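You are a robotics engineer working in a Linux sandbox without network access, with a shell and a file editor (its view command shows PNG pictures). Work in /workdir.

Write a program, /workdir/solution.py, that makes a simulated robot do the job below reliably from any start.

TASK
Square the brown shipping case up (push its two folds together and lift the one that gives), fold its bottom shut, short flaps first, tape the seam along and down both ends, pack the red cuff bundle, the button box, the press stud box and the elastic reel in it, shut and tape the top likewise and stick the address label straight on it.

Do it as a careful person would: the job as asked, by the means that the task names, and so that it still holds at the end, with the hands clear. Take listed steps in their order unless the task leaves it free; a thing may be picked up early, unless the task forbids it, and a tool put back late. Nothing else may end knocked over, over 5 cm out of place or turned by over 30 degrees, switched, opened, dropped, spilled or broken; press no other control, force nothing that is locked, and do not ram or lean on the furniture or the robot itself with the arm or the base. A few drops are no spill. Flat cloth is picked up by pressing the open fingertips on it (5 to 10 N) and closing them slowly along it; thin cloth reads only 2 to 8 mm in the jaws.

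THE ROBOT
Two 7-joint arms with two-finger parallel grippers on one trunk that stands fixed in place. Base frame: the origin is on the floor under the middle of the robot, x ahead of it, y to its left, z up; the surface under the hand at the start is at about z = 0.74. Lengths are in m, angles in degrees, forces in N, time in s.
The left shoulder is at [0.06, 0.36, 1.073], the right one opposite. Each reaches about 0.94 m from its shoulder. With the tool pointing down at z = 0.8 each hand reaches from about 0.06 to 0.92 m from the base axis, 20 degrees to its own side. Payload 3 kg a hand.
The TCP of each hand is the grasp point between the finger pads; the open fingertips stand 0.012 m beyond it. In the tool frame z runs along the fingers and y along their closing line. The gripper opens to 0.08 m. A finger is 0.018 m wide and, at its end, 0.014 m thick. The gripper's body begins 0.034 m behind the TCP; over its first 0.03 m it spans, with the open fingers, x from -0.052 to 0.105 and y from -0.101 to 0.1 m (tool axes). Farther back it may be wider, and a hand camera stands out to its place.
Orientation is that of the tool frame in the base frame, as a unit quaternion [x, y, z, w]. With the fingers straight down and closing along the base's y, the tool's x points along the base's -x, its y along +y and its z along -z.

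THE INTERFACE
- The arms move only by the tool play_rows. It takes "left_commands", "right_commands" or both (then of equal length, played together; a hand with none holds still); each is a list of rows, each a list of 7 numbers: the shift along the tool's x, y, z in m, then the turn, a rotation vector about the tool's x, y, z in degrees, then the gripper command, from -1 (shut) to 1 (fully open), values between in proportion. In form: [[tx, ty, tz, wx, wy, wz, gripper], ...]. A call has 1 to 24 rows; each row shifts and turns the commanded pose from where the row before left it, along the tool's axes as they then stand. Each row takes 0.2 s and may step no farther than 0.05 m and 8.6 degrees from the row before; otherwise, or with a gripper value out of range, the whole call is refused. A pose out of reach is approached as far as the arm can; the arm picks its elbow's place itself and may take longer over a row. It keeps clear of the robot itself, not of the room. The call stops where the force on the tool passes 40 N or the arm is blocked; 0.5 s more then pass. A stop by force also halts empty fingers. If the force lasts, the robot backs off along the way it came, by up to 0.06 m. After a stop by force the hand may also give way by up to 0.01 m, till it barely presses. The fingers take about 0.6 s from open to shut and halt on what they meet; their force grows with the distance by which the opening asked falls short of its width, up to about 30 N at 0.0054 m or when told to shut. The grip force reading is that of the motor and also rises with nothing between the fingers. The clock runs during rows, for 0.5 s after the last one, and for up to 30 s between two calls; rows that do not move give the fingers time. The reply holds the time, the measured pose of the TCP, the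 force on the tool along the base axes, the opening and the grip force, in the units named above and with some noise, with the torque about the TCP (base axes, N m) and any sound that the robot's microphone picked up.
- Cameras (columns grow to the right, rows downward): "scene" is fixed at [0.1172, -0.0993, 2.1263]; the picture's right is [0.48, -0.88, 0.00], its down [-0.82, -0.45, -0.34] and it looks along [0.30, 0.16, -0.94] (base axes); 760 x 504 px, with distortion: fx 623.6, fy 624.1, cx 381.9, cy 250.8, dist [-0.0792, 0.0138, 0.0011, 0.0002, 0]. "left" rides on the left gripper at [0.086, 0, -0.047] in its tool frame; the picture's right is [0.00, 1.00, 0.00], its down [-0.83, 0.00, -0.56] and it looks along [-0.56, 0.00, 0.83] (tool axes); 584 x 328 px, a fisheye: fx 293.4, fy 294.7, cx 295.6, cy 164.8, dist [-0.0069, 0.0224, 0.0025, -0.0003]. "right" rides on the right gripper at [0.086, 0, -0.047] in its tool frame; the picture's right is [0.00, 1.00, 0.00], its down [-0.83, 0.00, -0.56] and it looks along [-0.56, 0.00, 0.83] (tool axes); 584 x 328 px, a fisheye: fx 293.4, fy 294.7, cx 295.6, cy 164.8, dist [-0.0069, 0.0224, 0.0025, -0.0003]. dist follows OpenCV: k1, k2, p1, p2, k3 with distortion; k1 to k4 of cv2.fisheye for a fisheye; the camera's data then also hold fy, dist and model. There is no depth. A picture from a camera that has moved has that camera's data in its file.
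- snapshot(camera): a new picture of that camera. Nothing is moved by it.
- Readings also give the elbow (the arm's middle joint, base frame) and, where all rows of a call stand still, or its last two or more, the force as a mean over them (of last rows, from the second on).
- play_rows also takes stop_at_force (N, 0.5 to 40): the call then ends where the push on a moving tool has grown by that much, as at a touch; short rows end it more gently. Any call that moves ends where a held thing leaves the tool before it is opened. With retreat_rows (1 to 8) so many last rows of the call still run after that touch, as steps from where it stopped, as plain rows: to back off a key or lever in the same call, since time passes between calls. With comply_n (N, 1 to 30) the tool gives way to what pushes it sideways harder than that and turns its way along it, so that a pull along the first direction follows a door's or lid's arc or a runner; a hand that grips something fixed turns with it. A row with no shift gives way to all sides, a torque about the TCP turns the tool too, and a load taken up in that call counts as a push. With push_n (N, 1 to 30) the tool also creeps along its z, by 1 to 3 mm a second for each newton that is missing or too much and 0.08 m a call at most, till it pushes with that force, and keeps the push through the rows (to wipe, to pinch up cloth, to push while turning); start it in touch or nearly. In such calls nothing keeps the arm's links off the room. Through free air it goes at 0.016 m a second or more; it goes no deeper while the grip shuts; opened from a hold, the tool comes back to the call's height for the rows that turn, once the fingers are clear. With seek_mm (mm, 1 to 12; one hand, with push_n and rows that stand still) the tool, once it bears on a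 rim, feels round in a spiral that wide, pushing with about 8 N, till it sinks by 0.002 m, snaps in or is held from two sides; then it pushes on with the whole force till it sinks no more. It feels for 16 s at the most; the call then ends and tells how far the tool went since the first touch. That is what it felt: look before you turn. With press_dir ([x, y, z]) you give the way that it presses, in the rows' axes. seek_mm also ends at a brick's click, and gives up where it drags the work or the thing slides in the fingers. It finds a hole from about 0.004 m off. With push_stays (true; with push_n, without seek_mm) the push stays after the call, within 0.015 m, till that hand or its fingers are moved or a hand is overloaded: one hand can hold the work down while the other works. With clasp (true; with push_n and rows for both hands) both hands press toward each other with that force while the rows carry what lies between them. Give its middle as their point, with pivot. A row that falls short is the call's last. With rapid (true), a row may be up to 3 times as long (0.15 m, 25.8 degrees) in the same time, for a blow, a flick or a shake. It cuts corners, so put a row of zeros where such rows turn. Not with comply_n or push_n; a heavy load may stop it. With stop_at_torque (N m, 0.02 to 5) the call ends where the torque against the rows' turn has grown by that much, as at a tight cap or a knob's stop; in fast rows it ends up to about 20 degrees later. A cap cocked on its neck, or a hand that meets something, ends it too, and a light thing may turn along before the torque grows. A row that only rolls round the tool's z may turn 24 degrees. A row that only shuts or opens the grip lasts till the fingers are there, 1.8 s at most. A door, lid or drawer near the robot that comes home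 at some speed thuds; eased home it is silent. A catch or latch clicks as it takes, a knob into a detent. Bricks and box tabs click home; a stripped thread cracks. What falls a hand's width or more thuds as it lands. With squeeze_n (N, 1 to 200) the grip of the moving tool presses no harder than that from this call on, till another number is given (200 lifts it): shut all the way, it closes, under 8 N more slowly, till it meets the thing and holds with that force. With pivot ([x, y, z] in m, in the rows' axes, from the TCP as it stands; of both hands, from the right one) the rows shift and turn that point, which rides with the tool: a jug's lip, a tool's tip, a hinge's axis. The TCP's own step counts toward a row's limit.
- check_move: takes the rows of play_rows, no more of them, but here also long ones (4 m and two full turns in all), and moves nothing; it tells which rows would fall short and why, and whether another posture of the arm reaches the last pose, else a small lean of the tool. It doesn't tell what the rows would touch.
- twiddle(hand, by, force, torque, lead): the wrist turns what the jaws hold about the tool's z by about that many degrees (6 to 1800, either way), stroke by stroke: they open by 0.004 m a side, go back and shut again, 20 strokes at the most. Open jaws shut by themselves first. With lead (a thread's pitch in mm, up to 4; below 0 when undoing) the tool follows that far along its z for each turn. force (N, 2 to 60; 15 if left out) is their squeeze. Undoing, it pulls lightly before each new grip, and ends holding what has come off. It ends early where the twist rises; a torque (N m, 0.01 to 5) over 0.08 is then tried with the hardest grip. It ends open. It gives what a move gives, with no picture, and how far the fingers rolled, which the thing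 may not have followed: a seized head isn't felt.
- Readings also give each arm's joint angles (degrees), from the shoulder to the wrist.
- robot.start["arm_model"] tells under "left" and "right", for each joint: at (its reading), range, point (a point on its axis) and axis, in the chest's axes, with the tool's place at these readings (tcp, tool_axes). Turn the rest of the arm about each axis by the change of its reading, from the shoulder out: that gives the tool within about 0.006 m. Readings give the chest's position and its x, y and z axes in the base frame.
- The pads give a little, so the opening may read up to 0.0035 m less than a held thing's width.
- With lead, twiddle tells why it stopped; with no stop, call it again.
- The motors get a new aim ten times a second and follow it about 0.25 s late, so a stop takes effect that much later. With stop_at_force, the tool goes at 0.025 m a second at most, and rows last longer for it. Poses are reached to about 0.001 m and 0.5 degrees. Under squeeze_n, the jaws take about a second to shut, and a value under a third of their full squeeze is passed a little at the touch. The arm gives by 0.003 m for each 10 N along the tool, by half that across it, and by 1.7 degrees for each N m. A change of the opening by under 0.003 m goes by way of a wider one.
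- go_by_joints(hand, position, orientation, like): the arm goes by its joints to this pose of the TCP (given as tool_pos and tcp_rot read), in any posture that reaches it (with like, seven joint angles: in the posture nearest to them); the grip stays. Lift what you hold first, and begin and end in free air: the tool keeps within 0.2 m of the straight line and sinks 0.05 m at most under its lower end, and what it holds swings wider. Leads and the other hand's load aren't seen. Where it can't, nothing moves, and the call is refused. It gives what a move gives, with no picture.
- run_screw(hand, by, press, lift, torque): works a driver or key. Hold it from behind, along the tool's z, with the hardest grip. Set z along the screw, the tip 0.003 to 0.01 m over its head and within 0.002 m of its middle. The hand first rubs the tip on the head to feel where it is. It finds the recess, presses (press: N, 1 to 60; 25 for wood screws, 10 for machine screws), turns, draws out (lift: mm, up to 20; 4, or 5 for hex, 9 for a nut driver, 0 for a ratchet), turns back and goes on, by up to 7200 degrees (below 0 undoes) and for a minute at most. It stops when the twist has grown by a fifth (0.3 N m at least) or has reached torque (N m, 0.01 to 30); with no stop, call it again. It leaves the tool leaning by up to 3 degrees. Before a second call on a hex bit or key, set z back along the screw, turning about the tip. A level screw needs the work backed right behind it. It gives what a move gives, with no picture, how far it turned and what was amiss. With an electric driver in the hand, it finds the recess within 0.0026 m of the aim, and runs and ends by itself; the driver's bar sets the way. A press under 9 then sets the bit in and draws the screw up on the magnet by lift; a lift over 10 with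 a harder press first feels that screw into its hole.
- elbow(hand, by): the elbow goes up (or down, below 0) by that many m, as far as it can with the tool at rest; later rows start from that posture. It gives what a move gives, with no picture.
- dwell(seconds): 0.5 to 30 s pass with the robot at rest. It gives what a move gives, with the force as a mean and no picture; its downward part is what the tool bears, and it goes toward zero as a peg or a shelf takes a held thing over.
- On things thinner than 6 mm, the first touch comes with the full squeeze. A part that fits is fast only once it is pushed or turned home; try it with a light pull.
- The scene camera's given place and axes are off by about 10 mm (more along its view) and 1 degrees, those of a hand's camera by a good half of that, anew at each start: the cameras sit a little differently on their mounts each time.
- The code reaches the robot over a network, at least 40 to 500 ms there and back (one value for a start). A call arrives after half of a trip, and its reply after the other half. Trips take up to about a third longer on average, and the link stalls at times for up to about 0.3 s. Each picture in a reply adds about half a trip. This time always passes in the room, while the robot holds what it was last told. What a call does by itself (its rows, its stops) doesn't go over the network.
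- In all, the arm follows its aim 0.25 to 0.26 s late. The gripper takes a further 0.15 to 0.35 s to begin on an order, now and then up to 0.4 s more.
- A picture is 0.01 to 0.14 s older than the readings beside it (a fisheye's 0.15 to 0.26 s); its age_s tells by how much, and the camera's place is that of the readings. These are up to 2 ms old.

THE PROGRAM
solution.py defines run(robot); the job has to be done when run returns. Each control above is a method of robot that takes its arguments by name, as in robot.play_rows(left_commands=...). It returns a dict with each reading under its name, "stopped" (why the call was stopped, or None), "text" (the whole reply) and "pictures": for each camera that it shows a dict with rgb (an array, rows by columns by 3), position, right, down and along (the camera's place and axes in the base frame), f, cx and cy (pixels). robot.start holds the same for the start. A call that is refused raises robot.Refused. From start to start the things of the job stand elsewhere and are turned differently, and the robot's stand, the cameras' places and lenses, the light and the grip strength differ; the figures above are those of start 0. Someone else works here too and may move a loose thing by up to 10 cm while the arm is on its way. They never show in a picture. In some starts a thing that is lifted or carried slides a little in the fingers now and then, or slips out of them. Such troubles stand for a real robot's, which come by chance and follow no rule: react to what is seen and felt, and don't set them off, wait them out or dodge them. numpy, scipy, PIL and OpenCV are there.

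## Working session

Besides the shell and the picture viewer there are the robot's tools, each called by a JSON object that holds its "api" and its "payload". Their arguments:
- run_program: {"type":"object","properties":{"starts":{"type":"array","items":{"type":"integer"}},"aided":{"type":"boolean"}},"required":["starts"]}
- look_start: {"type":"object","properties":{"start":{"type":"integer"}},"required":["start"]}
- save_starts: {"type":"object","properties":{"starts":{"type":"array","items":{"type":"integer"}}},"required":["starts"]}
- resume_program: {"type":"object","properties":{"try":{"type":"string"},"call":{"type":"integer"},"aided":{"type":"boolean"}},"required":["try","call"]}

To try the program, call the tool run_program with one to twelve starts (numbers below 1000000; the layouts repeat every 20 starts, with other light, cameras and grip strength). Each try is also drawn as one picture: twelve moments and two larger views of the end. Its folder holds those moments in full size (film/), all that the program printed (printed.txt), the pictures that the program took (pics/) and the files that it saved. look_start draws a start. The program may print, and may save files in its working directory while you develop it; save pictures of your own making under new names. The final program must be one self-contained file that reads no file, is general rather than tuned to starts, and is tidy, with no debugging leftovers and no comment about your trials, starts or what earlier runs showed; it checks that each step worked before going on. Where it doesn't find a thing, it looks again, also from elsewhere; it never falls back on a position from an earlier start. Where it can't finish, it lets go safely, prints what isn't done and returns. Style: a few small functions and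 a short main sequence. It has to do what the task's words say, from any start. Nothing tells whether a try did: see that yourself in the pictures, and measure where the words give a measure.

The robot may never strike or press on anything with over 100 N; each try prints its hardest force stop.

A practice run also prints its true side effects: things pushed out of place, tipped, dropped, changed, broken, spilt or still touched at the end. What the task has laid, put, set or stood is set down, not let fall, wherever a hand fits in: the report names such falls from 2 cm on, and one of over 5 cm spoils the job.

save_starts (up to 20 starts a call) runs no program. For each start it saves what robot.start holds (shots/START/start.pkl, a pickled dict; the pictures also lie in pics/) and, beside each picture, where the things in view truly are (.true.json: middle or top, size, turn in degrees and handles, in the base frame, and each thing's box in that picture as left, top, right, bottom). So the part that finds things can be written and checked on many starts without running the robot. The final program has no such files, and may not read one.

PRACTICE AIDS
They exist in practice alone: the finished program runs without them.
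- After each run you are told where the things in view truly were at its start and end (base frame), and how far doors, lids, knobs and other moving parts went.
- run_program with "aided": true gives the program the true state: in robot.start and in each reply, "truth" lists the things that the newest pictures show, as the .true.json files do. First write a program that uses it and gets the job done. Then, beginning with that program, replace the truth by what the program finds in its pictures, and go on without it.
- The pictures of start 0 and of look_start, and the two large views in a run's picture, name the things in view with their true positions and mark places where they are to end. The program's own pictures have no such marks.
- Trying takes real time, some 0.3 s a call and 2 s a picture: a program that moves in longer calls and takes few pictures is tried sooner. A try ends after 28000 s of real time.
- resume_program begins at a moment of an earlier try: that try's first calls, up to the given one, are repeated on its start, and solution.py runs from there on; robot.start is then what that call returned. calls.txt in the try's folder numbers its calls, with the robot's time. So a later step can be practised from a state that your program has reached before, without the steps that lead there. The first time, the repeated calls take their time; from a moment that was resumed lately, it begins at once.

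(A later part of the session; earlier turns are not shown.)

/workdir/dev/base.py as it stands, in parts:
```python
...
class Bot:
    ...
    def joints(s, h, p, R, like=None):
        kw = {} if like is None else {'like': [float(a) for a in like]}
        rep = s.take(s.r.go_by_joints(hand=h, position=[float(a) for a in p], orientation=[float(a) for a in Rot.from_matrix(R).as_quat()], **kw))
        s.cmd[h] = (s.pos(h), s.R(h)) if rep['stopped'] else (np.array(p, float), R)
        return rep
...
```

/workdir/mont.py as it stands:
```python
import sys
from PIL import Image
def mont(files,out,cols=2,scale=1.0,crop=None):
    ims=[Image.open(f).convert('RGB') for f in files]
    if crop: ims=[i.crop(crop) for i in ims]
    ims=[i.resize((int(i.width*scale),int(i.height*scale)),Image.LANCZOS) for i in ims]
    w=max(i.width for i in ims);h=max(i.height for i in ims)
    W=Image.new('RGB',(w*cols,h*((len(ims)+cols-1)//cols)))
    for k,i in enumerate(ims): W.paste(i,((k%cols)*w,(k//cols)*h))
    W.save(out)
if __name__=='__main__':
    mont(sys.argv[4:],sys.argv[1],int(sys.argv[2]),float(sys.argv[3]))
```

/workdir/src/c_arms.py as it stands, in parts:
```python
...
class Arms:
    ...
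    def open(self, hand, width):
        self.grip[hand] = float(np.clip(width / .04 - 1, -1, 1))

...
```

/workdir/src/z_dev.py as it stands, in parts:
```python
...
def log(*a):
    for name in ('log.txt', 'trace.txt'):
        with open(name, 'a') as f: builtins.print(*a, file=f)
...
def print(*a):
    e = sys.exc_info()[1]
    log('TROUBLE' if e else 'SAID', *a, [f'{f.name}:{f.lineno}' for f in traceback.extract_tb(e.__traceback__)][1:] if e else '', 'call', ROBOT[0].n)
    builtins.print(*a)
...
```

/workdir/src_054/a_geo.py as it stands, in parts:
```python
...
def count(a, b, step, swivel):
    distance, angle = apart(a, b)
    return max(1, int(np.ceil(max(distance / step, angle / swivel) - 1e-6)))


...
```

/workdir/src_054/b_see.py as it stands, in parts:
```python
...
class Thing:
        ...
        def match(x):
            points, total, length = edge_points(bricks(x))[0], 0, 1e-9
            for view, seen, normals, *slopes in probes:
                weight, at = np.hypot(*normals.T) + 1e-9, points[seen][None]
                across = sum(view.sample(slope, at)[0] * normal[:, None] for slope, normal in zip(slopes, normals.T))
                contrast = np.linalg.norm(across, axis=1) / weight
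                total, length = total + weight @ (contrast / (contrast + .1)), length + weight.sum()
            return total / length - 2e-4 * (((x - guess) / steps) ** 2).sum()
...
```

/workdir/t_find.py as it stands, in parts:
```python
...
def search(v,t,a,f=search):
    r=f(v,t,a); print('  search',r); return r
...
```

```bash
cd /workdir && grep -v "fit measure\|edges" runs/055_start132/log.txt | cut -c1-170 | sed -n '1,90p'
```

```text
#0 open the case and stand it up (call 0, t 0)
  best of 777: [  0.5192   0.0905 -75.    ] 7 cpu 1
  refit shipping case tint 0.99 [ 0.0045 -0.0021 -0.    ]
  refit shipping case tint 0.99 [-0.0003 -0.0021  2.25  ]
  best of 630: [  0.5171   0.0903 -72.75  ] 16 cpu 0
  best of 630: [  0.5171   0.0903 -72.75  ] 16 cpu 1
  refit shipping case tint 0.67 [-0.0042 -0.     -0.5   ]
    fit look_at_folds [  0.524   0.087 -72.125  10.   ] 0.80
TROUBLE Trying to open the case and stand it up: the case did not open ['raise_case:1235', 'open_case:1199', 'check:26'] call 48
  best of 630: [  0.519   0.097 -72.75 ] 16 cpu 1
  best of 630: [  0.519   0.097 -72.75 ] 16 cpu 1
  refit shipping case tint 0.93 [0.0041 0.0029 0.5   ]
    fit look_at_folds [  0.513   0.091 -74.75   15.   ] 0.94
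  refit tray tint 0.88 [-0.0002  0.0009  0.    ]
  refit tape gun tint 0.93 [0.0011 0.0002 0.125 ]
  best of 250: [  0.526    0.1014 -90.    ] 11 cpu 1
#1 square the case (call 101, t 182)
  case [  0.5273   0.1111 -91.    ] skew 90 flaps 0 0 moved 10  | 
#2 fold the bottom shut (call 119, t 220)
  refit tray tint 0.90 [0.0002 0.0011 0.    ]
  refit tape gun tint 0.93 [ 0.0007  0.0001 -0.    ]
  best of 732: [ 0.566   0.1014 30.    ] 10 cpu 5
  best of 16: ('right', 180, 180, 180) 14 cpu 0
  case [ 0.5633  0.0996 30.125 ] skew 87 flaps -1 2 moved 3  | 
  case [ 0.5611  0.1036 29.875 ] skew 88 flaps 1 -52 moved 5  | 
  case [ 0.5614  0.1036 29.5   ] skew 90 flaps 85 -55 moved 0  | 
#3 tape the bottom (call 168, t 371)
  refit tray tint 0.88 [0.    0.001 0.   ]
  refit tape gun tint 0.93 [0.0008 0.0004 0.125 ]
  best of 490: [   0.606     0.0614 -180.    ] 8 cpu 1
  case [ 0.5614  0.1041 29.375 ] skew 91 flaps 84 46 moved 1  | 
  case [  0.6078   0.0614 179.875 ] skew 91 flaps 84 46 moved 2  | 
  refit tape gun tint 0.99 [0.0005 0.0001 0.25  ]
  refit tape gun tint 0.98 [-0.0013  0.0011  0.    ]
    roll [ 0.     6.    -0.05  -0.002] 0 [] call 217
    roll [ 0.     6.    -0.05  -0.002] 1.5 ['rip'] call 218
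    roll [ 0.     6.    -0.05  -0.002] 2.5 [] call 219
    roll [ 0.     6.    -0.01  -0.002] 5.5 ['rip'] call 220
    roll [ 0.     6.    -0.01   0.004]  [] call 221
    roll [90.     7.    -0.1    0.006]  [] call 222
    roll [90.     7.    -0.04  -0.003]  [] call 227
    roll [90.     7.     0.102 -0.003]  ['snap', 'rip', 'rip'] call 237
    roll [90.     7.     0.104  0.006]  [] call 238
  refit tape gun tint 0.99 [ 0.0006 -0.0093  1.5   ]
TROUBLE Trying to tape the bottom: the tape did not run along the seam ['tape:1402', 'tape_seam:1428', 'seam:1493', 'check:26'] call 247
  case [  0.6085   0.0614 179.5   ] skew 92 flaps 84 50 moved 1  | 
  refit tray tint 0.88 [0.0002 0.0012 0.    ]
  refit tape gun tint 0.93 [ 0.0005  0.0003 -0.125 ]
  best of 492: [  0.6085   0.0614 179.5   ] 14 cpu 1
  case [   0.61      0.0611 -180.    ] skew 89 flaps 89 50 moved 2  | 
  refit tape gun tint 0.99 [ 0.     -0.0002 -0.    ]
  refit tape gun tint 0.98 [-0.0014  0.0011 -0.    ]
    roll [ 0.     6.    -0.05  -0.002] 0 [] call 291
    roll [ 0.     6.    -0.05  -0.002] 1.5 [] call 292
    roll [ 0.     6.    -0.05  -0.002] 3 ['rip'] call 293
    roll [ 0.     6.    -0.05  -0.002] 4 [] call 294
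    roll [ 0.     6.    -0.01  -0.002] 7 ['rip'] call 295
    roll [ 0.     6.    -0.01   0.004]  [] call 296
    roll [90.     7.    -0.1    0.006]  [] call 297
    roll [90.     7.    -0.04  -0.002]  ['rip', 'rip'] call 301
    roll [90.     7.     0.102 -0.002]  ['rip', 'rip', 'rip', 'rip', 'rip'] call 311
    roll [90.     7.     0.104  0.007]  [] call 312
    roll [180.     82.      0.015   0.007]  [] call 314
    roll [180.     82.      0.054  -0.   ]  ['rip'] call 318
    roll [180.    82.     0.06  -0.  ]  [] call 319
    roll [180.     82.      0.066  -0.   ]  [] call 320
    roll [180.     50.      0.066   0.001]  [] call 321
    roll [180.     43.      0.066  -0.   ]  [] call 322
    roll [180.     42.2     0.066  -0.003]  [] call 323
    roll [180.     41.4     0.066  -0.006]  [] call 324
    roll [180.     40.6     0.066  -0.009]  [] call 325
    roll [180.     42.      0.05    0.025]  [] call 326
  refit tape gun tint 0.99 [-0.0008 -0.0056 -1.    ]
  end view 342
  no end view a pose was out of reach
#4 turn the case over (call 346, t 682)
  refit tray tint 0.89 [0.0001 0.0011 0.    ]
  refit tape gun tint 0.93 [ 0.0003 -0.0001  0.375 ]
  best of 422: [0.61   0.0611 0.    ] 16 cpu 1
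  case [0.6092 0.0629 0.375 ] skew 92 flaps 90 90 moved 2  | 
  case [0.6111 0.0631 0.375 ] skew 90 flaps -0 2 moved 2  | 
#5 open the top (call 371, t 736)
  refit tray tint 0.89 [-0.      0.0008  0.    ]
  refit tape gun tint 0.92 [-0.0004  0.0002  0.375 ]
  best of 732: [ 0.606   0.0993 45.    ] 11 cpu 4
  best of 16: ('right', 180, 180, 0) 15 cpu 0
  case [ 0.605  0.098 44.375] skew 89 flaps 1 1 moved 2  | 
  case [ 0.6133  0.0912 44.25  ] skew 91 flaps 1 -65 moved 11  | 
  case [ 0.6138  0.0912 44.25  ] skew 91 flaps -62 -67 moved 0  | 
#6 pack the red cuff bundle (call 412, t 835)
```

```bash
cd /workdir && ./show 055_start124 143 182 200; ./show 055_start124 228 290 200
```

```text
143 353s take_gun:1370 r [ .463 -.475 .955] F[ .3 . -.5] T.03 g.0516 m19
144 354s confirm:967 r [ .463 -.475 .955] F[-.3 -.3 .7] T.01 g.0516 m19
145 snap right ['confirm:967'] 
146 356s take_gun:1370 r [ .463 -.473 .838] F[-.3 -.5 .9] T.03 g.0516 m18
147 357s confirm:967 r [ .463 -.473 .837] F[. .1 . ] T.03 g.0516 m18
148 snap right ['confirm:967'] 
149 361s take_gun:1374 r [ .466 -.472 .768] F[-.6 .5 -.5] T.03 g.0516 m21
150 362s take_gun:1375 r [ .466 -.472 .76 ] F[ .5 .9 -.4] T.02 g.0516 m22
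151 364s jaws:490 r [ .466 -.472 .76 ] F[ . -1.1 .3] T.21 g.022 m22
152 367s jaws:490 r [ .466 -.472 .76 ] F[.6 .5 .5] T.04 g.0259 m22
153 368s take_gun:1379 r [ .466 -.472 .756] F[. .3 .1] T.01 g.0259 m22
154 371s jaws:490 r [ .466 -.472 .756] F[-.9 1. 1.9] T.23 g.0219 m22
155 373s take_gun:1381 r [ .466 -.472 .786] F[-.3 -.1 -3.7] T.31 g.0219 m20
156 376s take_gun:1382 r [ .464 -.472 1.204] F[ . .5 -4.4] T.29 g.0219 m44
157 382s tape_seam:1425 r [ .789 -.11 1.213] F[ .3 -.2 -4.3] T.15 g.0219 m44
158 384s tape_seam:1425 r [ .794 -.093 1.065] F[ .8 -.2 -3.4] T.14 g.0219 m50
159 387s by_joints:533 l [ .57 -.046 1.11 ] F[-1. .5 .3] T.04 g.08 m65
160 389s hold:1460 l [ .572 -.046 .992] F[ .1 .3 -.3] T.04 g.08 m58
161 391s wait:501 l [ .572 -.046 .992] F[-.4 -.3 -.3] T.03 g.08 m58 r [ .793 -.092 1.065] F[ .4 -.1 -3.9] T.15 g.0219 m50
162 394s press:511 l [ .57 -.048 .935] F[ .8 -.9 12. ] T.09 g.0783 m56
163 396s press:517 l [ .57 -.048 .933] F[-2.8 .4 14.4] T.15 g.0779 m56
164 397s press:517 l [ .57 -.048 .933] F[-2.6 1.4 18.4] T.12 g.0779 m56
165 399s roll:1450<<genexpr>:1469 r [ .771 -.088 1.066] F[ 3.7 -1. -4. ] T.50 g.0219 m56
166 400s roll:1450<<genexpr>:1469 r [ .772 -.088 1.066] F[ 4. -.6 -4. ] T.62 g.0221 m56
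167 400s roll:1450<<genexpr>:1469 r [ .772 -.088 1.066] F[ 4.8 -1.2 -3.8] T.72 g.0226 m56
168 401s roll:1450<<genexpr>:1469 r [ .773 -.088 1.067] F[ 3.6 .4 -3.5] T.74 g.023 m56
169 402s roll:1450<<genexpr>:1469 r [ .772 -.088 1.067] F[ 5.2 -1. -3.1] T.81 g.0242 m55
170 404s roll:1450<<genexpr>:1469 r [ .772 -.088 1.066] F[ 4.5 -.8 -4.1] T.87 g.0257 m55
171 405s roll:1450<<genexpr>:1469 r [ .772 -.088 1.067] F[ 5.7 -1.3 -4.2] T.95 g.0283 m54
172 406s roll:1450<<genexpr>:1469 r [ .773 -.088 1.067] F[ 5.5 -.4 -3.3] T1.09 g.0299 m51
173 407s roll:1450<<genexpr>:1469 r [ .773 -.089 1.068] F[ 6.5 -1.5 -3.9] T1.29 g.0329 m46
174 408s rise:526 l [ .568 -.047 1.107] F[-.2 -.5 -.8] T.04 g.0801 m65
175 410s put_gun_back:1390 r [ .769 -.086 1.205] F[-.2 -.5 -3.7] T.10 g.0222 m29
176 416s put_gun_back:1391 r [ .464 -.473 1.203] F[ .4 . -4.4] T.32 g.0222 m44
177 419s put_gun_back:1391 r [ .464 -.472 .796] F[-1.2 .4 -1. ] T.33 g.0222 m19
178 421s put_gun_back:1392 r [ .465 -.473 .776] F[-.2 .3 3.3] T.12 g.0222 m21 touch@8
179 423s jaws:490 r [ .465 -.473 .776] F[-1.1 -.6 .1] T.04 g.0521 m20
180 426s put_gun_back:1394 r [ .464 -.472 .895] F[-.3 -.5 .3] T.03 g.0521 m17
181 427s confirm:967 r [ .464 -.472 .895] F[ .4 -.9 .4] T.03 g.0521 m17
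182 snap right ['confirm:967'] 
228 505s take_gun:1375 r [ .476 -.472 .76 ] F[1.4 .1 .3] T.04 g.0518 m23
229 508s jaws:490 r [ .476 -.473 .76 ] F[-.7 . 2.2] T.22 g.0217 m23
230 510s jaws:490 r [ .476 -.473 .76 ] F[ .2 1.2 -.2] T.04 g.0263 m23
231 511s take_gun:1379 r [ .476 -.473 .756] F[-.2 . -.1] T.06 g.0263 m24
232 514s jaws:490 r [ .476 -.472 .756] F[-1.5 .2 -.3] T.24 g.022 m24
233 515s take_gun:1381 r [ .475 -.473 .786] F[-1. .1 -3.6] T.26 g.022 m22
234 519s take_gun:1382 r [ .474 -.473 1.205] F[ .1 -1.1 -4.7] T.29 g.022 m46
235 524s tape_seam:1425 r [ .789 -.109 1.215] F[-.3 -.2 -3.8] T.19 g.022 m44
236 526s tape_seam:1425 r [ .792 -.092 1.066] F[ .1 -1.2 -3.9] T.13 g.022 m50
237 529s by_joints:533 l [ .57 -.046 1.11 ] F[-.4 -.8 -.6] T.02 g.0801 m65
238 531s hold:1460 l [ .569 -.044 .994] F[-.9 -.3 -.1] T.02 g.0801 m57
239 532s wait:501 l [ .569 -.044 .994] F[ .7 -.7 . ] T.01 g.0801 m57 r [ .792 -.092 1.066] F[-.5 .7 -4.3] T.13 g.022 m50
240 536s press:511 l [ .571 -.047 .936] F[-.1 1.3 12. ] T.06 g.0785 m56
241 537s press:517 l [ .571 -.047 .934] F[ . 1. 13.] T.09 g.0782 m56
242 538s press:517 l [ .571 -.047 .933] F[-1.4 1.9 15.7] T.09 g.0782 m56
243 540s press:517 l [ .571 -.047 .933] F[-1.7 2. 2. ] T.17 g.0782 m56
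244 542s roll:1450<<genexpr>:1469 r [ .772 -.087 1.066] F[ 2.6 -.4 -4.6] T.43 g.022 m55
245 542s roll:1450<<genexpr>:1469 r [ .772 -.088 1.065] F[ 3.6 -1.1 -5. ] T.62 g.022 m55 heard: rip
246 543s roll:1450 r [ .772 -.088 1.066] F[ 3.7 . -5.1] T.63 g.0226 m55
247 546s roll:1450 r [ .772 -.087 1.108] F[ 3.8 -1. -2.6] T.63 g.0234 m54 heard: rip
248 547s roll:1450 r [ .777 -.088 1.105] F[ . -.2 -4.6] T.12 g.0221 m54
249 549s roll:1450 r [ .745 -.079 1.133] F[ . 1.3 -4.7] T.10 g.0221 m60
250 551s wait:501 l [ .571 -.048 .933] F[-1.5 .4 17.9] T.17 g.0783 m56 r [ .745 -.079 1.133] F[-.1 -.2 -3.9] T.14 g.0221 m60
251 552s press:511 r [ .745 -.079 1.129] F[ . .2 -4.7] T.14 g.0221 m61
252 554s press:517 r [ .745 -.079 1.126] F[ .2 .1 -4.5] T.15 g.0221 m60
253 555s press:517 r [ .745 -.079 1.123] F[ . .1 -3.8] T.12 g.0221 m61
254 556s press:517 r [ .745 -.079 1.122] F[-.5 .2 2.4] T.24 g.0221 m61 heard: rip
255 558s press:517 r [ .745 -.079 1.122] F[-.7 1.2 5.3] T.18 g.0221 m61
256 561s roll:1450 r [ .687 -.065 1.122] F[ 1.1 -.5 4.6] T.10 g.0221 m63 heard: rip, rip
257 562s change_hold:1477 l [ .57 -.046 .951] F[ .2 -.1 -.5] T.03 g.08 m56
258 566s change_hold:1479 l [.656 .005 .993] F[-.4 -.2 -.3] T.05 g.08 m57
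259 567s hold:1460 l [.655 .006 .949] F[ .4 -.9 -.1] T.02 g.08 m59
260 568s wait:501 l [.654 .006 .949] F[-.3 .3 -.7] T.05 g.08 m59 r [ .687 -.065 1.122] F[.5 .6 5.3] T.17 g.0221 m63
261 570s press:511 l [.655 .005 .934] F[ .7 -.5 2.6] T.07 g.0799 m59
262 572s press:517 l [.655 .005 .934] F[-1.8 -.7 8.5] T.06 g.0799 m59
263 573s press:517 l [.655 .005 .934] F[-3.8 .2 14.3] T.13 g.0799 m59
264 575s press:517 l [.655 .005 .934] F[-4.7 .7 18.1] T.17 g.0799 m59
265 580s roll:1450 r [ .572 -.035 1.122] F[ 1.1 -.6 3.3] T.11 g.0221 m43 heard: rip, rip, rip, rip
266 582s roll:1450 r [ .549 -.029 1.122] F[ 1.6 -1. 6.5] T.16 g.0221 m40 heard: rip
267 583s roll:1450 r [ .546 -.028 1.128] F[ .1 .6 -3.4] T.13 g.0221 m39
268 588s roll:1450 r [.377 .018 1.066] F[-.5 -.4 -4.5] T.26 g.0221 m16
269 592s roll:1450 r [.33 .032 .965] F[ .3 -.4 -3.8] T.31 g.0221 m5
270 593s wait:501 l [.655 .005 .934] F[-2.7 1.7 18.4] T.17 g.08 m59 r [.33 .031 .965] F[ .1 .5 -4.6] T.34 g.0221 m5
271 595s press:511 r [.334 .029 .965] F[ .4 -.2 -3.7] T.31 g.0221 m6
272 596s press:517 r [.337 .029 .965] F[ .7 -.8 -4.2] T.31 g.0221 m6
273 598s press:517 r [.339 .028 .965] F[-.1 .2 -3.6] T.29 g.0221 m7
274 599s press:517 r [.341 .028 .964] F[-.3 -.7 -4.3] T.31 g.0221 m7
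275 600s press:517 r [.343 .027 .965] F[-.1 -.1 -4.2] T.34 g.0221 m8
276 602s press:517 r [.344 .027 .965] F[-2.7 .9 -4. ] T.54 g.0221 m8 heard: rip
277 603s press:517 r [.344 .027 .965] F[-4.4 .7 -4. ] T.59 g.0221 m8
278 605s press:517 r [.346 .026 .965] F[-6.1 1.6 -3.6] T.55 g.0221 m8
279 607s roll:1450 r [.346 .026 .926] F[-3.8 1.6 -3.9] T.53 g.0221 m11 heard: rip
280 608s roll:1450 r [.347 .027 .92 ] F[-3.5 .6 -3.5] T.49 g.0221 m12
281 609s roll:1450 r [.347 .026 .914] F[-3.1 1.2 -3.5] T.44 g.0221 m12
282 612s roll:1450 r [.406 .01 1.004] F[ .9 -.9 -4.3] T.30 g.0229 m18
283 614s roll:1450 r [.425 .006 1.019] F[-.4 .6 -3.7] T.22 g.0229 m21
284 615s roll:1450 r [.429 .005 1.02 ] F[-1.3 .2 -3.7] T.40 g.0229 m21
285 616s roll:1450 r [.433 .005 1.022] F[-6. 2.7 -1.2] T.73 g.023 m22
286 617s roll:1450 r [.437 .004 1.024] F[-9.6 4.4 1. ] T.76 g.0238 m22
287 619s roll:1450 r [.392 .014 1.036] F[ . -.5 -4.5] T.26 g.0237 m17
288 621s last_end:1511 r [ .446 -.001 1.21 ] F[ .2 .7 -4.2] T.21 g.0227 m30 heard: snap
289 622s rise:526 l [.656 .005 1.11 ] F[ .1 -1.2 -1. ] T.04 g.08 m50
290 623s put_gun_back:1390 r [ .446 -.001 1.21 ] F[-.1 -.4 -4.6] T.17 g.0227 m30
```

```bash
cd /workdir && ./show 055_start132 203 240 200; ./show 055_start132 283 312 200
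```

```text
203 424s jaws:490 r [ .59 -.379 .76 ] F[ 1.2 -.6 -.6] T.03 g.0259 m41
204 425s take_gun:1379 r [ .59 -.379 .756] F[ .2 -.1 -.2] T.02 g.0259 m42
205 427s jaws:490 r [ .59 -.38 .756] F[-.1 -1.2 -.4] T.18 g.0218 m41
206 429s take_gun:1381 r [ .59 -.38 .786] F[-.2 -.5 -3.9] T.29 g.0218 m40
207 432s take_gun:1382 r [ .589 -.379 1.205] F[-.1 .5 -4.6] T.36 g.0218 m62
208 438s tape_seam:1425 r [.773 .075 1.191] F[-1.1 -1.1 -2.9] T.12 g.0218 m24
209 439s tape_seam:1425 r [.763 .077 1.066] F[ .5 -.2 -4.5] T.11 g.0218 m33
210 442s by_joints:533 l [.539 .061 1.11 ] F[ .1 -.6 . ] T.03 g.0801 m48
211 443s hold:1460 l [.538 .062 .993] F[ .6 -.2 .4] T.02 g.0801 m41
212 444s wait:501 l [.538 .062 .992] F[ 1. -.2 -.2] T.03 g.0801 m41 r [.763 .077 1.065] F[-.5 -.1 -3.7] T.14 g.0218 m33
213 447s press:511 l [.538 .061 .935] F[ 1. .1 11.5] T.04 g.0789 m40
214 448s press:517 l [.538 .06 .933] F[-.5 1.3 15.1] T.12 g.0785 m40
215 450s press:517 l [.538 .06 .933] F[-2.9 1.2 16.4] T.16 g.0785 m40
216 451s press:517 l [.538 .06 .933] F[-3.7 .6 19. ] T.20 g.0785 m40
217 453s roll:1450<<genexpr>:1469 r [.742 .075 1.064] F[ 3. .5 -3.6] T.33 g.0218 m40
218 454s roll:1450<<genexpr>:1469 r [.743 .075 1.064] F[ 4.1 .1 -3.5] T.65 g.0218 m40 heard: rip
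219 454s roll:1450 r [.744 .076 1.065] F[ 4.3 . -4. ] T.66 g.022 m39
220 456s roll:1450 r [.743 .075 1.105] F[ 4.3 . -3.8] T.76 g.0234 m39 heard: rip
221 458s roll:1450 r [.747 .075 1.106] F[ . .1 -4.3] T.10 g.0219 m38
222 460s roll:1450 r [.714 .075 1.134] F[-.2 .5 -4.4] T.13 g.0219 m46
223 461s wait:501 l [.538 .06 .933] F[-1.9 .2 19.6] T.23 g.0786 m40 r [.714 .075 1.134] F[ .7 .7 -3.7] T.13 g.0219 m46
224 463s press:511 r [.714 .075 1.129] F[-.6 -.3 -4.3] T.15 g.0219 m47
225 464s press:517 r [.714 .075 1.128] F[.6 .2 2.8] T.07 g.0219 m47
226 466s press:517 r [.714 .075 1.128] F[-.2 .2 3.4] T.12 g.0219 m47
227 468s roll:1450 r [.655 .075 1.128] F[.6 . 5.7] T.06 g.0219 m61
228 470s change_hold:1477 l [.538 .061 .953] F[ .5 .2 -.2] T.03 g.0801 m40
229 473s change_hold:1479 l [.608 .134 .993] F[-.3 -.1 -.2] T.04 g.0801 m53
230 474s hold:1460 l [.607 .133 .949] F[-.3 -.3 .6] T.04 g.0801 m52
231 475s wait:501 l [.607 .132 .948] F[ .5 -1.1 -.3] T.03 g.0801 m52 r [.655 .076 1.128] F[.2 .6 5.9] T.09 g.0219 m61
232 477s press:511 l [.607 .132 .934] F[-.8 -1.2 3.4] T.05 g.08 m52
233 478s press:517 l [.607 .132 .934] F[-1.9 -.1 8.4] T.05 g.08 m52
234 480s press:517 l [.607 .132 .934] F[-4.1 -.6 15.8] T.14 g.08 m52
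235 481s press:517 l [.608 .132 .934] F[-5.6 1. 17.2] T.14 g.08 m53
236 487s roll:1450 r [.536 .073 1.128] F[ . -.7 5.7] T.21 g.0219 m53 heard: snap, rip
237 488s roll:1450 r [.511 .074 1.128] F[ 1. -.7 5.4] T.22 g.0219 m48 heard: rip
238 489s roll:1450 r [.509 .074 1.133] F[ .7 . -3.2] T.15 g.0219 m48
239 491s rise:526 l [.606 .133 1.109] F[ .8 .1 -.3] T.04 g.0801 m59
240 492s put_gun_back:1390 r [.509 .073 1.206] F[ .7 .2 -4.6] T.13 g.0219 m51
283 570s tape_seam:1425 r [.777 .075 1.188] F[-.5 -.2 -4.3] T.13 g.0219 m22
284 572s tape_seam:1425 r [.766 .075 1.065] F[-.6 -.2 -3.7] T.15 g.0219 m32
285 574s by_joints:533 l [.541 .061 1.11 ] F[-.1 -.3 -.9] T.04 g.0801 m49
286 575s hold:1460 l [.542 .06 .994] F[ .8 -.3 . ] T.04 g.0801 m42
287 576s wait:501 l [.542 .06 .994] F[ .3 1.1 -.1] T.04 g.0801 m42 r [.766 .076 1.064] F[ . .2 -4.1] T.12 g.0219 m32
288 580s press:511 l [.541 .06 .933] F[ 1.7 -.1 5.6] T.03 g.0801 m41
289 581s press:517 l [.541 .06 .933] F[-1.1 1.1 12.2] T.12 g.0801 m41
290 583s press:517 l [.54 .06 .933] F[-1.9 .8 19.2] T.19 g.0801 m41
291 584s roll:1450<<genexpr>:1469 r [.745 .076 1.065] F[ .4 -1.7 -4.2] T.07 g.0219 m39
292 585s roll:1450<<genexpr>:1469 r [.746 .076 1.064] F[ 2.6 -.4 -3.7] T.35 g.0219 m38
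293 586s roll:1450<<genexpr>:1469 r [.745 .075 1.065] F[ 4. -.7 -4.1] T.65 g.0221 m39 heard: rip
294 586s roll:1450 r [.746 .075 1.065] F[ 4.2 .5 -3.7] T.66 g.0228 m38
295 589s roll:1450 r [.746 .076 1.106] F[ 4.6 -1.1 -4.9] T.77 g.0235 m37 heard: rip
296 590s roll:1450 r [.75 .076 1.105] F[-.3 -.1 -3.5] T.14 g.0221 m36
297 592s roll:1450 r [.718 .075 1.132] F[-.6 .4 -4.3] T.14 g.0221 m46
298 593s wait:501 l [.54 .059 .933] F[-2.3 .4 18.7] T.20 g.0801 m41 r [.717 .075 1.132] F[ . .5 -4.1] T.10 g.0221 m46
299 595s press:511 r [.718 .076 1.128] F[ . -.6 -4.4] T.13 g.0221 m45
300 596s press:517 r [.718 .076 1.127] F[-.2 1.3 3.5] T.23 g.0221 m45 heard: rip
301 599s roll:1450 r [.658 .075 1.127] F[2.1 .2 4.7] T.12 g.0221 m60 heard: rip, rip
302 600s change_hold:1477 l [.54 .061 .953] F[.1 .5 .5] T.01 g.0801 m41
303 604s change_hold:1479 l [.609 .133 .993] F[-.2 -.5 .6] T.05 g.0801 m53
304 605s hold:1460 l [.608 .131 .947] F[-1.2 -.2 -.6] T.02 g.0801 m52
305 606s wait:501 l [.608 .132 .947] F[-.3 -.4 .9] T.03 g.0801 m52 r [.658 .075 1.127] F[1.5 .7 5.2] T.13 g.0221 m60
306 608s press:511 l [.609 .131 .934] F[-.8 -.4 3.2] T.03 g.0801 m53
307 610s press:517 l [.609 .131 .934] F[-4.9 .8 9.8] T.13 g.0801 m53
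308 611s press:517 l [.609 .131 .934] F[-6.9 -.2 15.2] T.17 g.0801 m53
309 612s press:517 l [.609 .131 .933] F[-7.6 .5 19. ] T.24 g.0801 m53
310 618s roll:1450 r [.538 .073 1.127] F[1.6 .2 3.6] T.05 g.0221 m53 heard: rip, rip, rip, rip
311 619s roll:1450 r [.514 .073 1.127] F[ 1.6 -.2 5.2] T.17 g.0221 m49 heard: rip
312 620s roll:1450 r [.511 .074 1.134] F[-.2 -.5 -4.6] T.18 g.0221 m48
```

```bash
cd /workdir && cat > t_hold.py <<'E'
import sys,glob,pickle,re,numpy as np
np.set_printoptions(precision=1,suppress=True,linewidth=200)
def load(p):
    f=open(p,'rb'); o={}
    while True:
        try: n,name,kw,r=pickle.load(f); o[n]=(name,kw,r)
        except EOFError: return o
for d in sorted(sum([glob.glob(f'runs/{r}_start*') for r in sys.argv[1:]],[])):
    J=load(d+'/joints.pkl'); L=open(d+'/log.txt').read().split('\n'); case=None
    for i,l in enumerate(L):
        if l.startswith('  case'): case=l
        m=re.match(r'\s+roll \[ 0\.\s+6\.\s+-0\.05\s+-0\.002\] 0 .* call (\d+)',l)
        if m:
            n=int(m[1]); r=J[n-1][2]; rolls=[]
            for k in L[i:]:
                if not k.startswith('    roll'): break
                rolls.append(k)
            first=next((re.search(r'\] ([\d.]+) ',k)[1] for k in rolls if 'rip' in k and '0.     6.' in k),None)
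            top=[k for k in rolls if k.startswith('    roll [90')]; last=[k for k in rolls if k.startswith('    roll [180')]
            off=lambda k:float(re.search(r'(\S+)\s*\]',k)[1].rstrip(']'))*1000 if k else 0
            vals=lambda k:[float(x) for x in re.search(r'\[(.*?)\]',k)[1].split()]
            z=r['left_tool_pos'][2]; z0=.9326 if z>.9 else .8589
            w=J[n][2]
            print(d[5:].replace('start',''),'bot' if z>.9 else 'top',re.search(r'skew.*? moved',case)[0][5:-6].replace('flaps ',''),f"dz {1000*(z-z0):.1f} F {np.array(r['left_force'])} gap {r['left_finger_gap']*1000:.1f} | wall F{np.hypot(*w['right_force'][:2]):.1f} tw {first} |",
              [k.count('rip') for k in top[1:3]], 'SNAP' if any('snap' in k for k in top) else '', f"off {vals(top[1])[3]*1000:.0f}" if len(top)>1 else '', '| last', sum(k.count('rip') for k in last), f"off {vals(last[1])[3]*1000:.0f}" if len(last)>1 else '', 'cut' if any('snap' in k for k in last) else '')
E
python t_hold.py 053 054 055
```

```text
053_80 bot 89 84 44 dz 0.3 F [-1.3  0.3 17.1] gap 79.3 | wall F3.2 tw 1.5 | [2, 5]  off -8 | last 1 off -13 cut
053_80 top 89 85 44 dz 0.0 F [-1.1  0.8 19.1] gap 79.2 | wall F3.1 tw 1.5 | [2, 4]  off -4 | last 3 off -10 cut
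053_81 bot 89 83 45 dz 0.3 F [ 1.4  0.5 20.5] gap 79.0 | wall F3.2 tw 1.5 | [2, 5]  off -9 | last 1 off -11 cut
053_81 top 90 84 43 dz -0.3 F [ 0.2  2.3 19.9] gap 79.3 | wall F2.6 tw 1.5 | [2, 5]  off -9 | last 3 off -12 cut
053_82 bot 89 86 45 dz 0.4 F [ 0.3  0.4 19.8] gap 78.5 | wall F2.3 tw 1.5 | [2, 5]  off -5 | last 1 off -7 cut
053_82 top 90 84 44 dz 0.0 F [-2.1  2.  18.4] gap 78.7 | wall F2.4 tw 0 | [2, 5]  off -9 | last 3 off -11 cut
053_84 bot 90 81 45 dz 0.3 F [-3.3  0.1 19.2] gap 78.9 | wall F0.9 tw 3 | [2, 5]  off -4 | last 1 off -5 cut
053_84 top 90 84 44 dz -0.2 F [-0.2  0.6 20.5] gap 78.6 | wall F1.1 tw 1.5 | [2, 5]  off -9 | last 2 off -8 cut
053_85 bot 88 84 47 dz 0.3 F [-4.1  2.2 18.6] gap 78.7 | wall F2.5 tw 1.5 | [2, 5]  off -5 | last 1 off -10 cut
053_87 bot 91 86 45 dz 0.5 F [ 0.5 -0.3 17.5] gap 78.7 | wall F0.8 tw 1.5 | [2, 5]  off -5 | last 1 off -8 
053_87 top 91 84 45 dz -0.1 F [-1.4  1.  16.5] gap 79.1 | wall F2.2 tw 1.5 | [2, 5]  off -6 | last 3 off -6 cut
053_90 bot 90 80 44 dz 0.4 F [-3.6  0.3 19.4] gap 78.7 | wall F1.1 tw 3 | [2, 4]  off -6 | last 1 off -0 cut
053_90 top 90 86 43 dz -0.1 F [-0.2  3.2 18.8] gap 78.9 | wall F0.5 tw 3 | [2, 5]  off -5 | last 2 off -4 cut
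053_91 bot 90 84 44 dz 0.2 F [-0.7  0.8 19.5] gap 78.2 | wall F3.9 tw 1.5 | [2, 5]  off -6 | last 1 off -11 
053_91 top 90 85 43 dz -0.1 F [-2.3  1.8 18.9] gap 78.5 | wall F2.4 tw 0 | [2, 5]  off -6 | last 3 off -9 cut
053_92 bot 90 84 45 dz 0.3 F [-0.3  1.9 18.5] gap 78.6 | wall F3.1 tw 1.5 | [2, 5]  off -7 | last 1 off -10 cut
053_92 top 90 85 42 dz -0.2 F [-0.2  1.4 17.7] gap 78.4 | wall F1.9 tw 1.5 | [2, 5]  off -5 | last 3 off -8 cut
053_93 bot 90 84 44 dz 0.3 F [-0.7 -0.7 19.7] gap 78.6 | wall F2.4 tw 1.5 | [2, 4]  off -6 | last 1 off -10 
053_93 top 90 84 43 dz -0.1 F [-4.9  1.  20.2] gap 78.3 | wall F1.5 tw 1.5 | [2, 5]  off -9 | last 3 off -10 cut
053_97 bot 91 83 45 dz 0.3 F [-2.9  0.4 17.5] gap 78.7 | wall F2.7 tw 1.5 | [2, 5]  off -9 | last 1 off -11 cut
053_98 bot 90 82 44 dz 0.4 F [-2.6  1.8 17.4] gap 78.4 | wall F0.2 tw 3 | [2, 5]  off -5 | last 1 off -5 
053_98 top 90 85 44 dz 0.1 F [-2.5  0.8 19.2] gap 78.3 | wall F1.1 tw 1.5 | [2, 5]  off -8 | last 3 off -8 cut
054_103 bot 88 82 45 dz 0.2 F [-1.  -0.5 18.6] gap 79.2 | wall F1.0 tw 3 | [2, 5]  off -9 | last 1 off -8 cut
054_103 top 91 84 45 dz -0.2 F [-2.1  1.6 19.5] gap 78.8 | wall F3.3 tw 1.5 | [2, 5]  off -8 | last 2 off -10 cut
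054_105 bot 90 85 46 dz 0.2 F [-1.7  0.9 18. ] gap 78.9 | wall F3.6 tw 1.5 | [2, 4]  off -10 | last 1 off -12 cut
054_105 top 90 84 44 dz -0.1 F [-0.4  4.4 20.4] gap 79.3 | wall F3.1 tw 1.5 | [2, 4]  off -8 | last 2 off -13 cut
054_106 bot 90 84 45 dz 0.3 F [-0.9  1.1 18.7] gap 78.5 | wall F3.9 tw 1.5 | [2, 5]  off -5 | last 1 off -8 cut
054_106 top 90 85 42 dz -0.3 F [ 0.4  0.  19.3] gap 78.3 | wall F2.0 tw 1.5 | [2, 5]  off -6 | last 3 off -7 cut
054_107 bot 89 84 44 dz 0.3 F [-0.4  0.7 20.1] gap 78.9 | wall F3.8 tw 1.5 | [2, 5]  off -6 | last 1 off -9 cut
054_107 top 90 84 43 dz -0.2 F [-4.7  5.  17.7] gap 78.5 | wall F3.8 tw 1.5 | [2, 5]  off -6 | last 3 off -8 cut
054_108 bot 89 85 46 dz 0.3 F [ 1.4  0.4 19.2] gap 78.8 | wall F2.0 tw 0 | [2, 4]  off -7 | last 1 off -9 
054_108 top 90 85 42 dz -0.1 F [-1.8  1.3 19.1] gap 78.7 | wall F3.0 tw 1.5 | [2, 5]  off -5 | last 3 off -7 cut
054_109 bot 88 83 45 dz 0.3 F [-1.7  0.5 18.2] gap 78.8 | wall F1.5 tw 1.5 | [2, 5]  off -8 | last 1 off -9 cut
054_109 top 91 86 43 dz -0.2 F [-1.5  3.6 20.2] gap 78.9 | wall F2.1 tw 1.5 | [2, 5]  off -9 | last 3 off -9 cut
054_114 bot 89 85 43 dz 0.3 F [-3.5  0.5 21.2] gap 79.1 | wall F3.7 tw 1.5 | [2, 5]  off -9 | last 1 off -13 cut
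054_114 top 90 84 44 dz 0.0 F [-3.4  2.6 19.4] gap 78.7 | wall F2.2 tw 0 | [2, 5]  off -7 | last 2 off -10 cut
054_115 bot 90 85 43 dz 0.2 F [ 3.2  1.1 18. ] gap 79.1 | wall F2.8 tw 1.5 | [2, 5]  off -9 | last 1 off -11 cut
054_115 top 90 84 42 dz 0.0 F [-2.4 -0.4 19. ] gap 78.8 | wall F3.2 tw 1.5 | [2, 5]  off -6 | last 2 off -9 cut
054_116 bot 90 84 45 dz 0.2 F [-1.2  0.2 19.5] gap 78.6 | wall F3.5 tw 1.5 | [2, 4]  off -6 | last 1 off -10 cut
054_116 top 90 84 43 dz 0.0 F [-3.4  2.6 17.5] gap 78.9 | wall F2.1 tw 1.5 | [2, 5]  off -7 | last 3 off -9 cut
054_117 bot 89 81 45 dz 0.3 F [-1.2 -0.1 19. ] gap 78.2 | wall F0.7 tw 1.5 | [2, 5]  off -6 | last 1 off -6 
054_117 top 90 84 43 dz -0.2 F [ 0.6  2.5 20.3] gap 78.4 | wall F2.2 tw 1.5 | [2, 5]  off -6 | last 3 off -8 cut
054_118 bot 89 82 44 dz 0.4 F [-5.   3.  18.3] gap 78.2 | wall F1.6 tw 0 | [2, 5]  off -7 | last 1 off -10 
054_118 top 90 84 44 dz 0.1 F [-5.1  3.4 18.5] gap 78.5 | wall F1.9 tw 5 | [2, 5]  off -2 | last 3 off -1 cut
054_119 bot 89 86 46 dz 0.2 F [-2.7  0.2 18.5] gap 78.5 | wall F3.1 tw 1.5 | [2, 5]  off -6 | last 1 off -9 cut
054_119 top 90 85 41 dz 0.0 F [ 0.4  1.5 18. ] gap 78.2 | wall F3.3 tw 1.5 | [2, 5]  off -8 | last 3 off -9 cut
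055_120 bot 92 85 45 dz 0.1 F [-2.1  0.7 17.8] gap 79.1 | wall F2.3 tw 1.5 | [2, 5]  off -8 | last 1 off -9 cut
055_121 bot 89 87 44 dz 0.4 F [-0.9  1.1 18.1] gap 77.8 | wall F2.9 tw 5 | [2, 5]  off -6 | last 1 off -5 
055_122 bot 89 87 44 dz 0.3 F [-2.6  1.1 19.6] gap 78.8 | wall F3.3 tw 1.5 | [2, 5]  off -7 | last 1 off -10 cut
055_124 bot 89 82 45 dz 0.2 F [-2.6  1.4 18.4] gap 77.9 | wall F3.8 tw None | []   | last 0  
055_124 bot 89 91 47 dz 0.1 F [-1.7  2.  20. ] gap 78.2 | wall F2.6 tw 1.5 | [2, 5]  off -9 | last 1 off -13 
055_125 bot 89 84 45 dz 0.3 F [-2.9  0.3 20.3] gap 78.6 | wall F2.9 tw 1.5 | [2, 5]  off -10 | last 1 off -14 cut
055_127 bot 89 84 48 dz 0.3 F [-2.3  0.8 16.7] gap 78.7 | wall F3.1 tw 1.5 | [2, 5]  off -7 | last 1 off -9 cut
055_130 bot 90 85 45 dz 0.3 F [-1.5  0.7 18.5] gap 78.9 | wall F2.3 tw 1.5 | [2, 5]  off -7 | last 1 off -7 cut
055_131 bot 89 85 46 dz 0.3 F [-1.2  1.3 17.2] gap 78.8 | wall F2.8 tw 1.5 | [2, 5]  off -8 | last 1 off -11 cut
055_132 bot 91 84 46 dz 0.4 F [-3.7  0.6 19. ] gap 78.5 | wall F3.0 tw 1.5 | [0, 2] SNAP off -3 | last 0  
055_132 bot 89 89 50 dz 0.3 F [-1.9  0.8 19.2] gap 80.1 | wall F1.7 tw 3 | [2, 5]  off -2 | last 1 off -0 
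055_133 bot 90 84 45 dz 0.3 F [-0.4  0.6 18.7] gap 78.8 | wall F2.1 tw 1.5 | [2, 5]  off -9 | last 1 off -9 cut
055_135 bot 92 85 45 dz 0.3 F [-1.6 -0.9 19. ] gap 79.1 | wall F2.7 tw 1.5 | [2, 5]  off -9 | last 1 off -9 cut
055_137 bot 90 85 47 dz 0.2 F [-0.2  1.7 17.4] gap 78.8 | wall F3.4 tw 0 | [2, 5]  off -6 | last 1 off -10 cut
```

```bash
cd /workdir && grep snap runs/055_start132/trace.txt | grep find_case | awk '{print $1}' | tr '\n' ' '; echo; grep snap runs/055_start124/trace.txt | grep find_case | awk '{print $1}' | tr '\n' ' '; cat pic.py; ls runs/055_start132/pics | head -100 | tr '\n' ' '; ls runs/055_start132/film runs/055_start124/film
```

```text
118 119 137 138 148 149 160 161 178 179 190 191 253 254 265 266 355 356 370 371 389 390 400 401 411 412 
67 68 86 87 97 98 109 110 127 128 139 140 188 189 193 194 205 206 217 218 318 319 330 331 345 346 364 365 375 376 386 387 import glob,json,numpy as np
from PIL import Image
def pics(d):
    """call number -> file"""
    ns=[int(l.split()[0]) for l in open(d+'/trace.txt') if l.split()[1:2]==['snap']]
    fs=sorted((f for f in glob.glob(d+'/pics/*.png') if not f.split('/')[-1].startswith('000')),key=lambda f:int(f.split('/')[-1].split('_')[0]))
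    return dict(zip(ns,fs))
def load(f):
    J=json.load(open(f[:-3]+'json')); J['rgb']=np.array(Image.open(f).convert('RGB')); return J
if __name__=='__main__':
    import sys; P=pics('runs/'+sys.argv[1]); print(*[P[int(n)] for n in sys.argv[2:]])
000_left.json 000_left.png 000_right.json 000_right.png 000_scene.json 000_scene.png 007_left.json 007_left.png 008_right.json 008_right.png 012_left.json 012_left.png 013_right.json 013_right.png 016_left.json 016_left.png 017_right.json 017_right.png 023_right.json 023_right.png 031_right.json 031_right.png 039_left.json 039_left.png 040_right.json 040_right.png 058_left.json 058_left.png 059_right.json 059_right.png 070_left.json 070_left.png 071_right.json 071_right.png 075_left.json 075_left.png 076_right.json 076_right.png 079_left.json 079_left.png 080_right.json 080_right.png 087_left.json 087_left.png 088_right.json 088_right.png 105_left.json 105_left.png 106_right.json 106_right.png 112_left.json 112_left.png 113_right.json 113_right.png 144_left.json 144_left.png 145_right.json 145_right.png 149_left.json 149_left.png 150_right.json 150_right.png 165_left.json 165_left.png 166_right.json 166_right.png 177_left.json 177_left.png 178_right.json 178_right.png 191_left.json 191_left.png 192_right.json 192_right.png 206_left.json 206_left.png 207_right.json 207_right.png 212_left.json 212_left.png 213_right.json 213_right.png 224_left.json 224_left.png 225_right.json 225_right.png 231_right.json 231_right.png 234_right.json 234_right.png 285_right.json 285_right.png 292_left.json 292_left.png 293_right.json 293_right.png 299_left.json 299_left.png 300_right.json 300_right.png runs/055_start124/film:
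00_0s.png
01_40s.png
02_77s.png
03_101s.png
04_130s.png
05_194s.png
06_268s.png
07_376s.png
08_466s.png
09_580s.png
10_802s.png
11_874s.png

runs/055_start132/film:
00_0s.png
01_38s.png
02_81s.png
03_105s.png
04_136s.png
05_196s.png
06_249s.png
07_387s.png
08_481s.png
09_595s.png
10_818s.png
11_866s.png
```

```bash
cd /workdir && python mont.py /tmp/m.png 3 1.1 $(python pic.py 055_start132 190 191 253 254 342) runs/055_start132/film/08_481s.png $(python pic.py 055_start124 139 140 193 )
```

```text
(no output)
```

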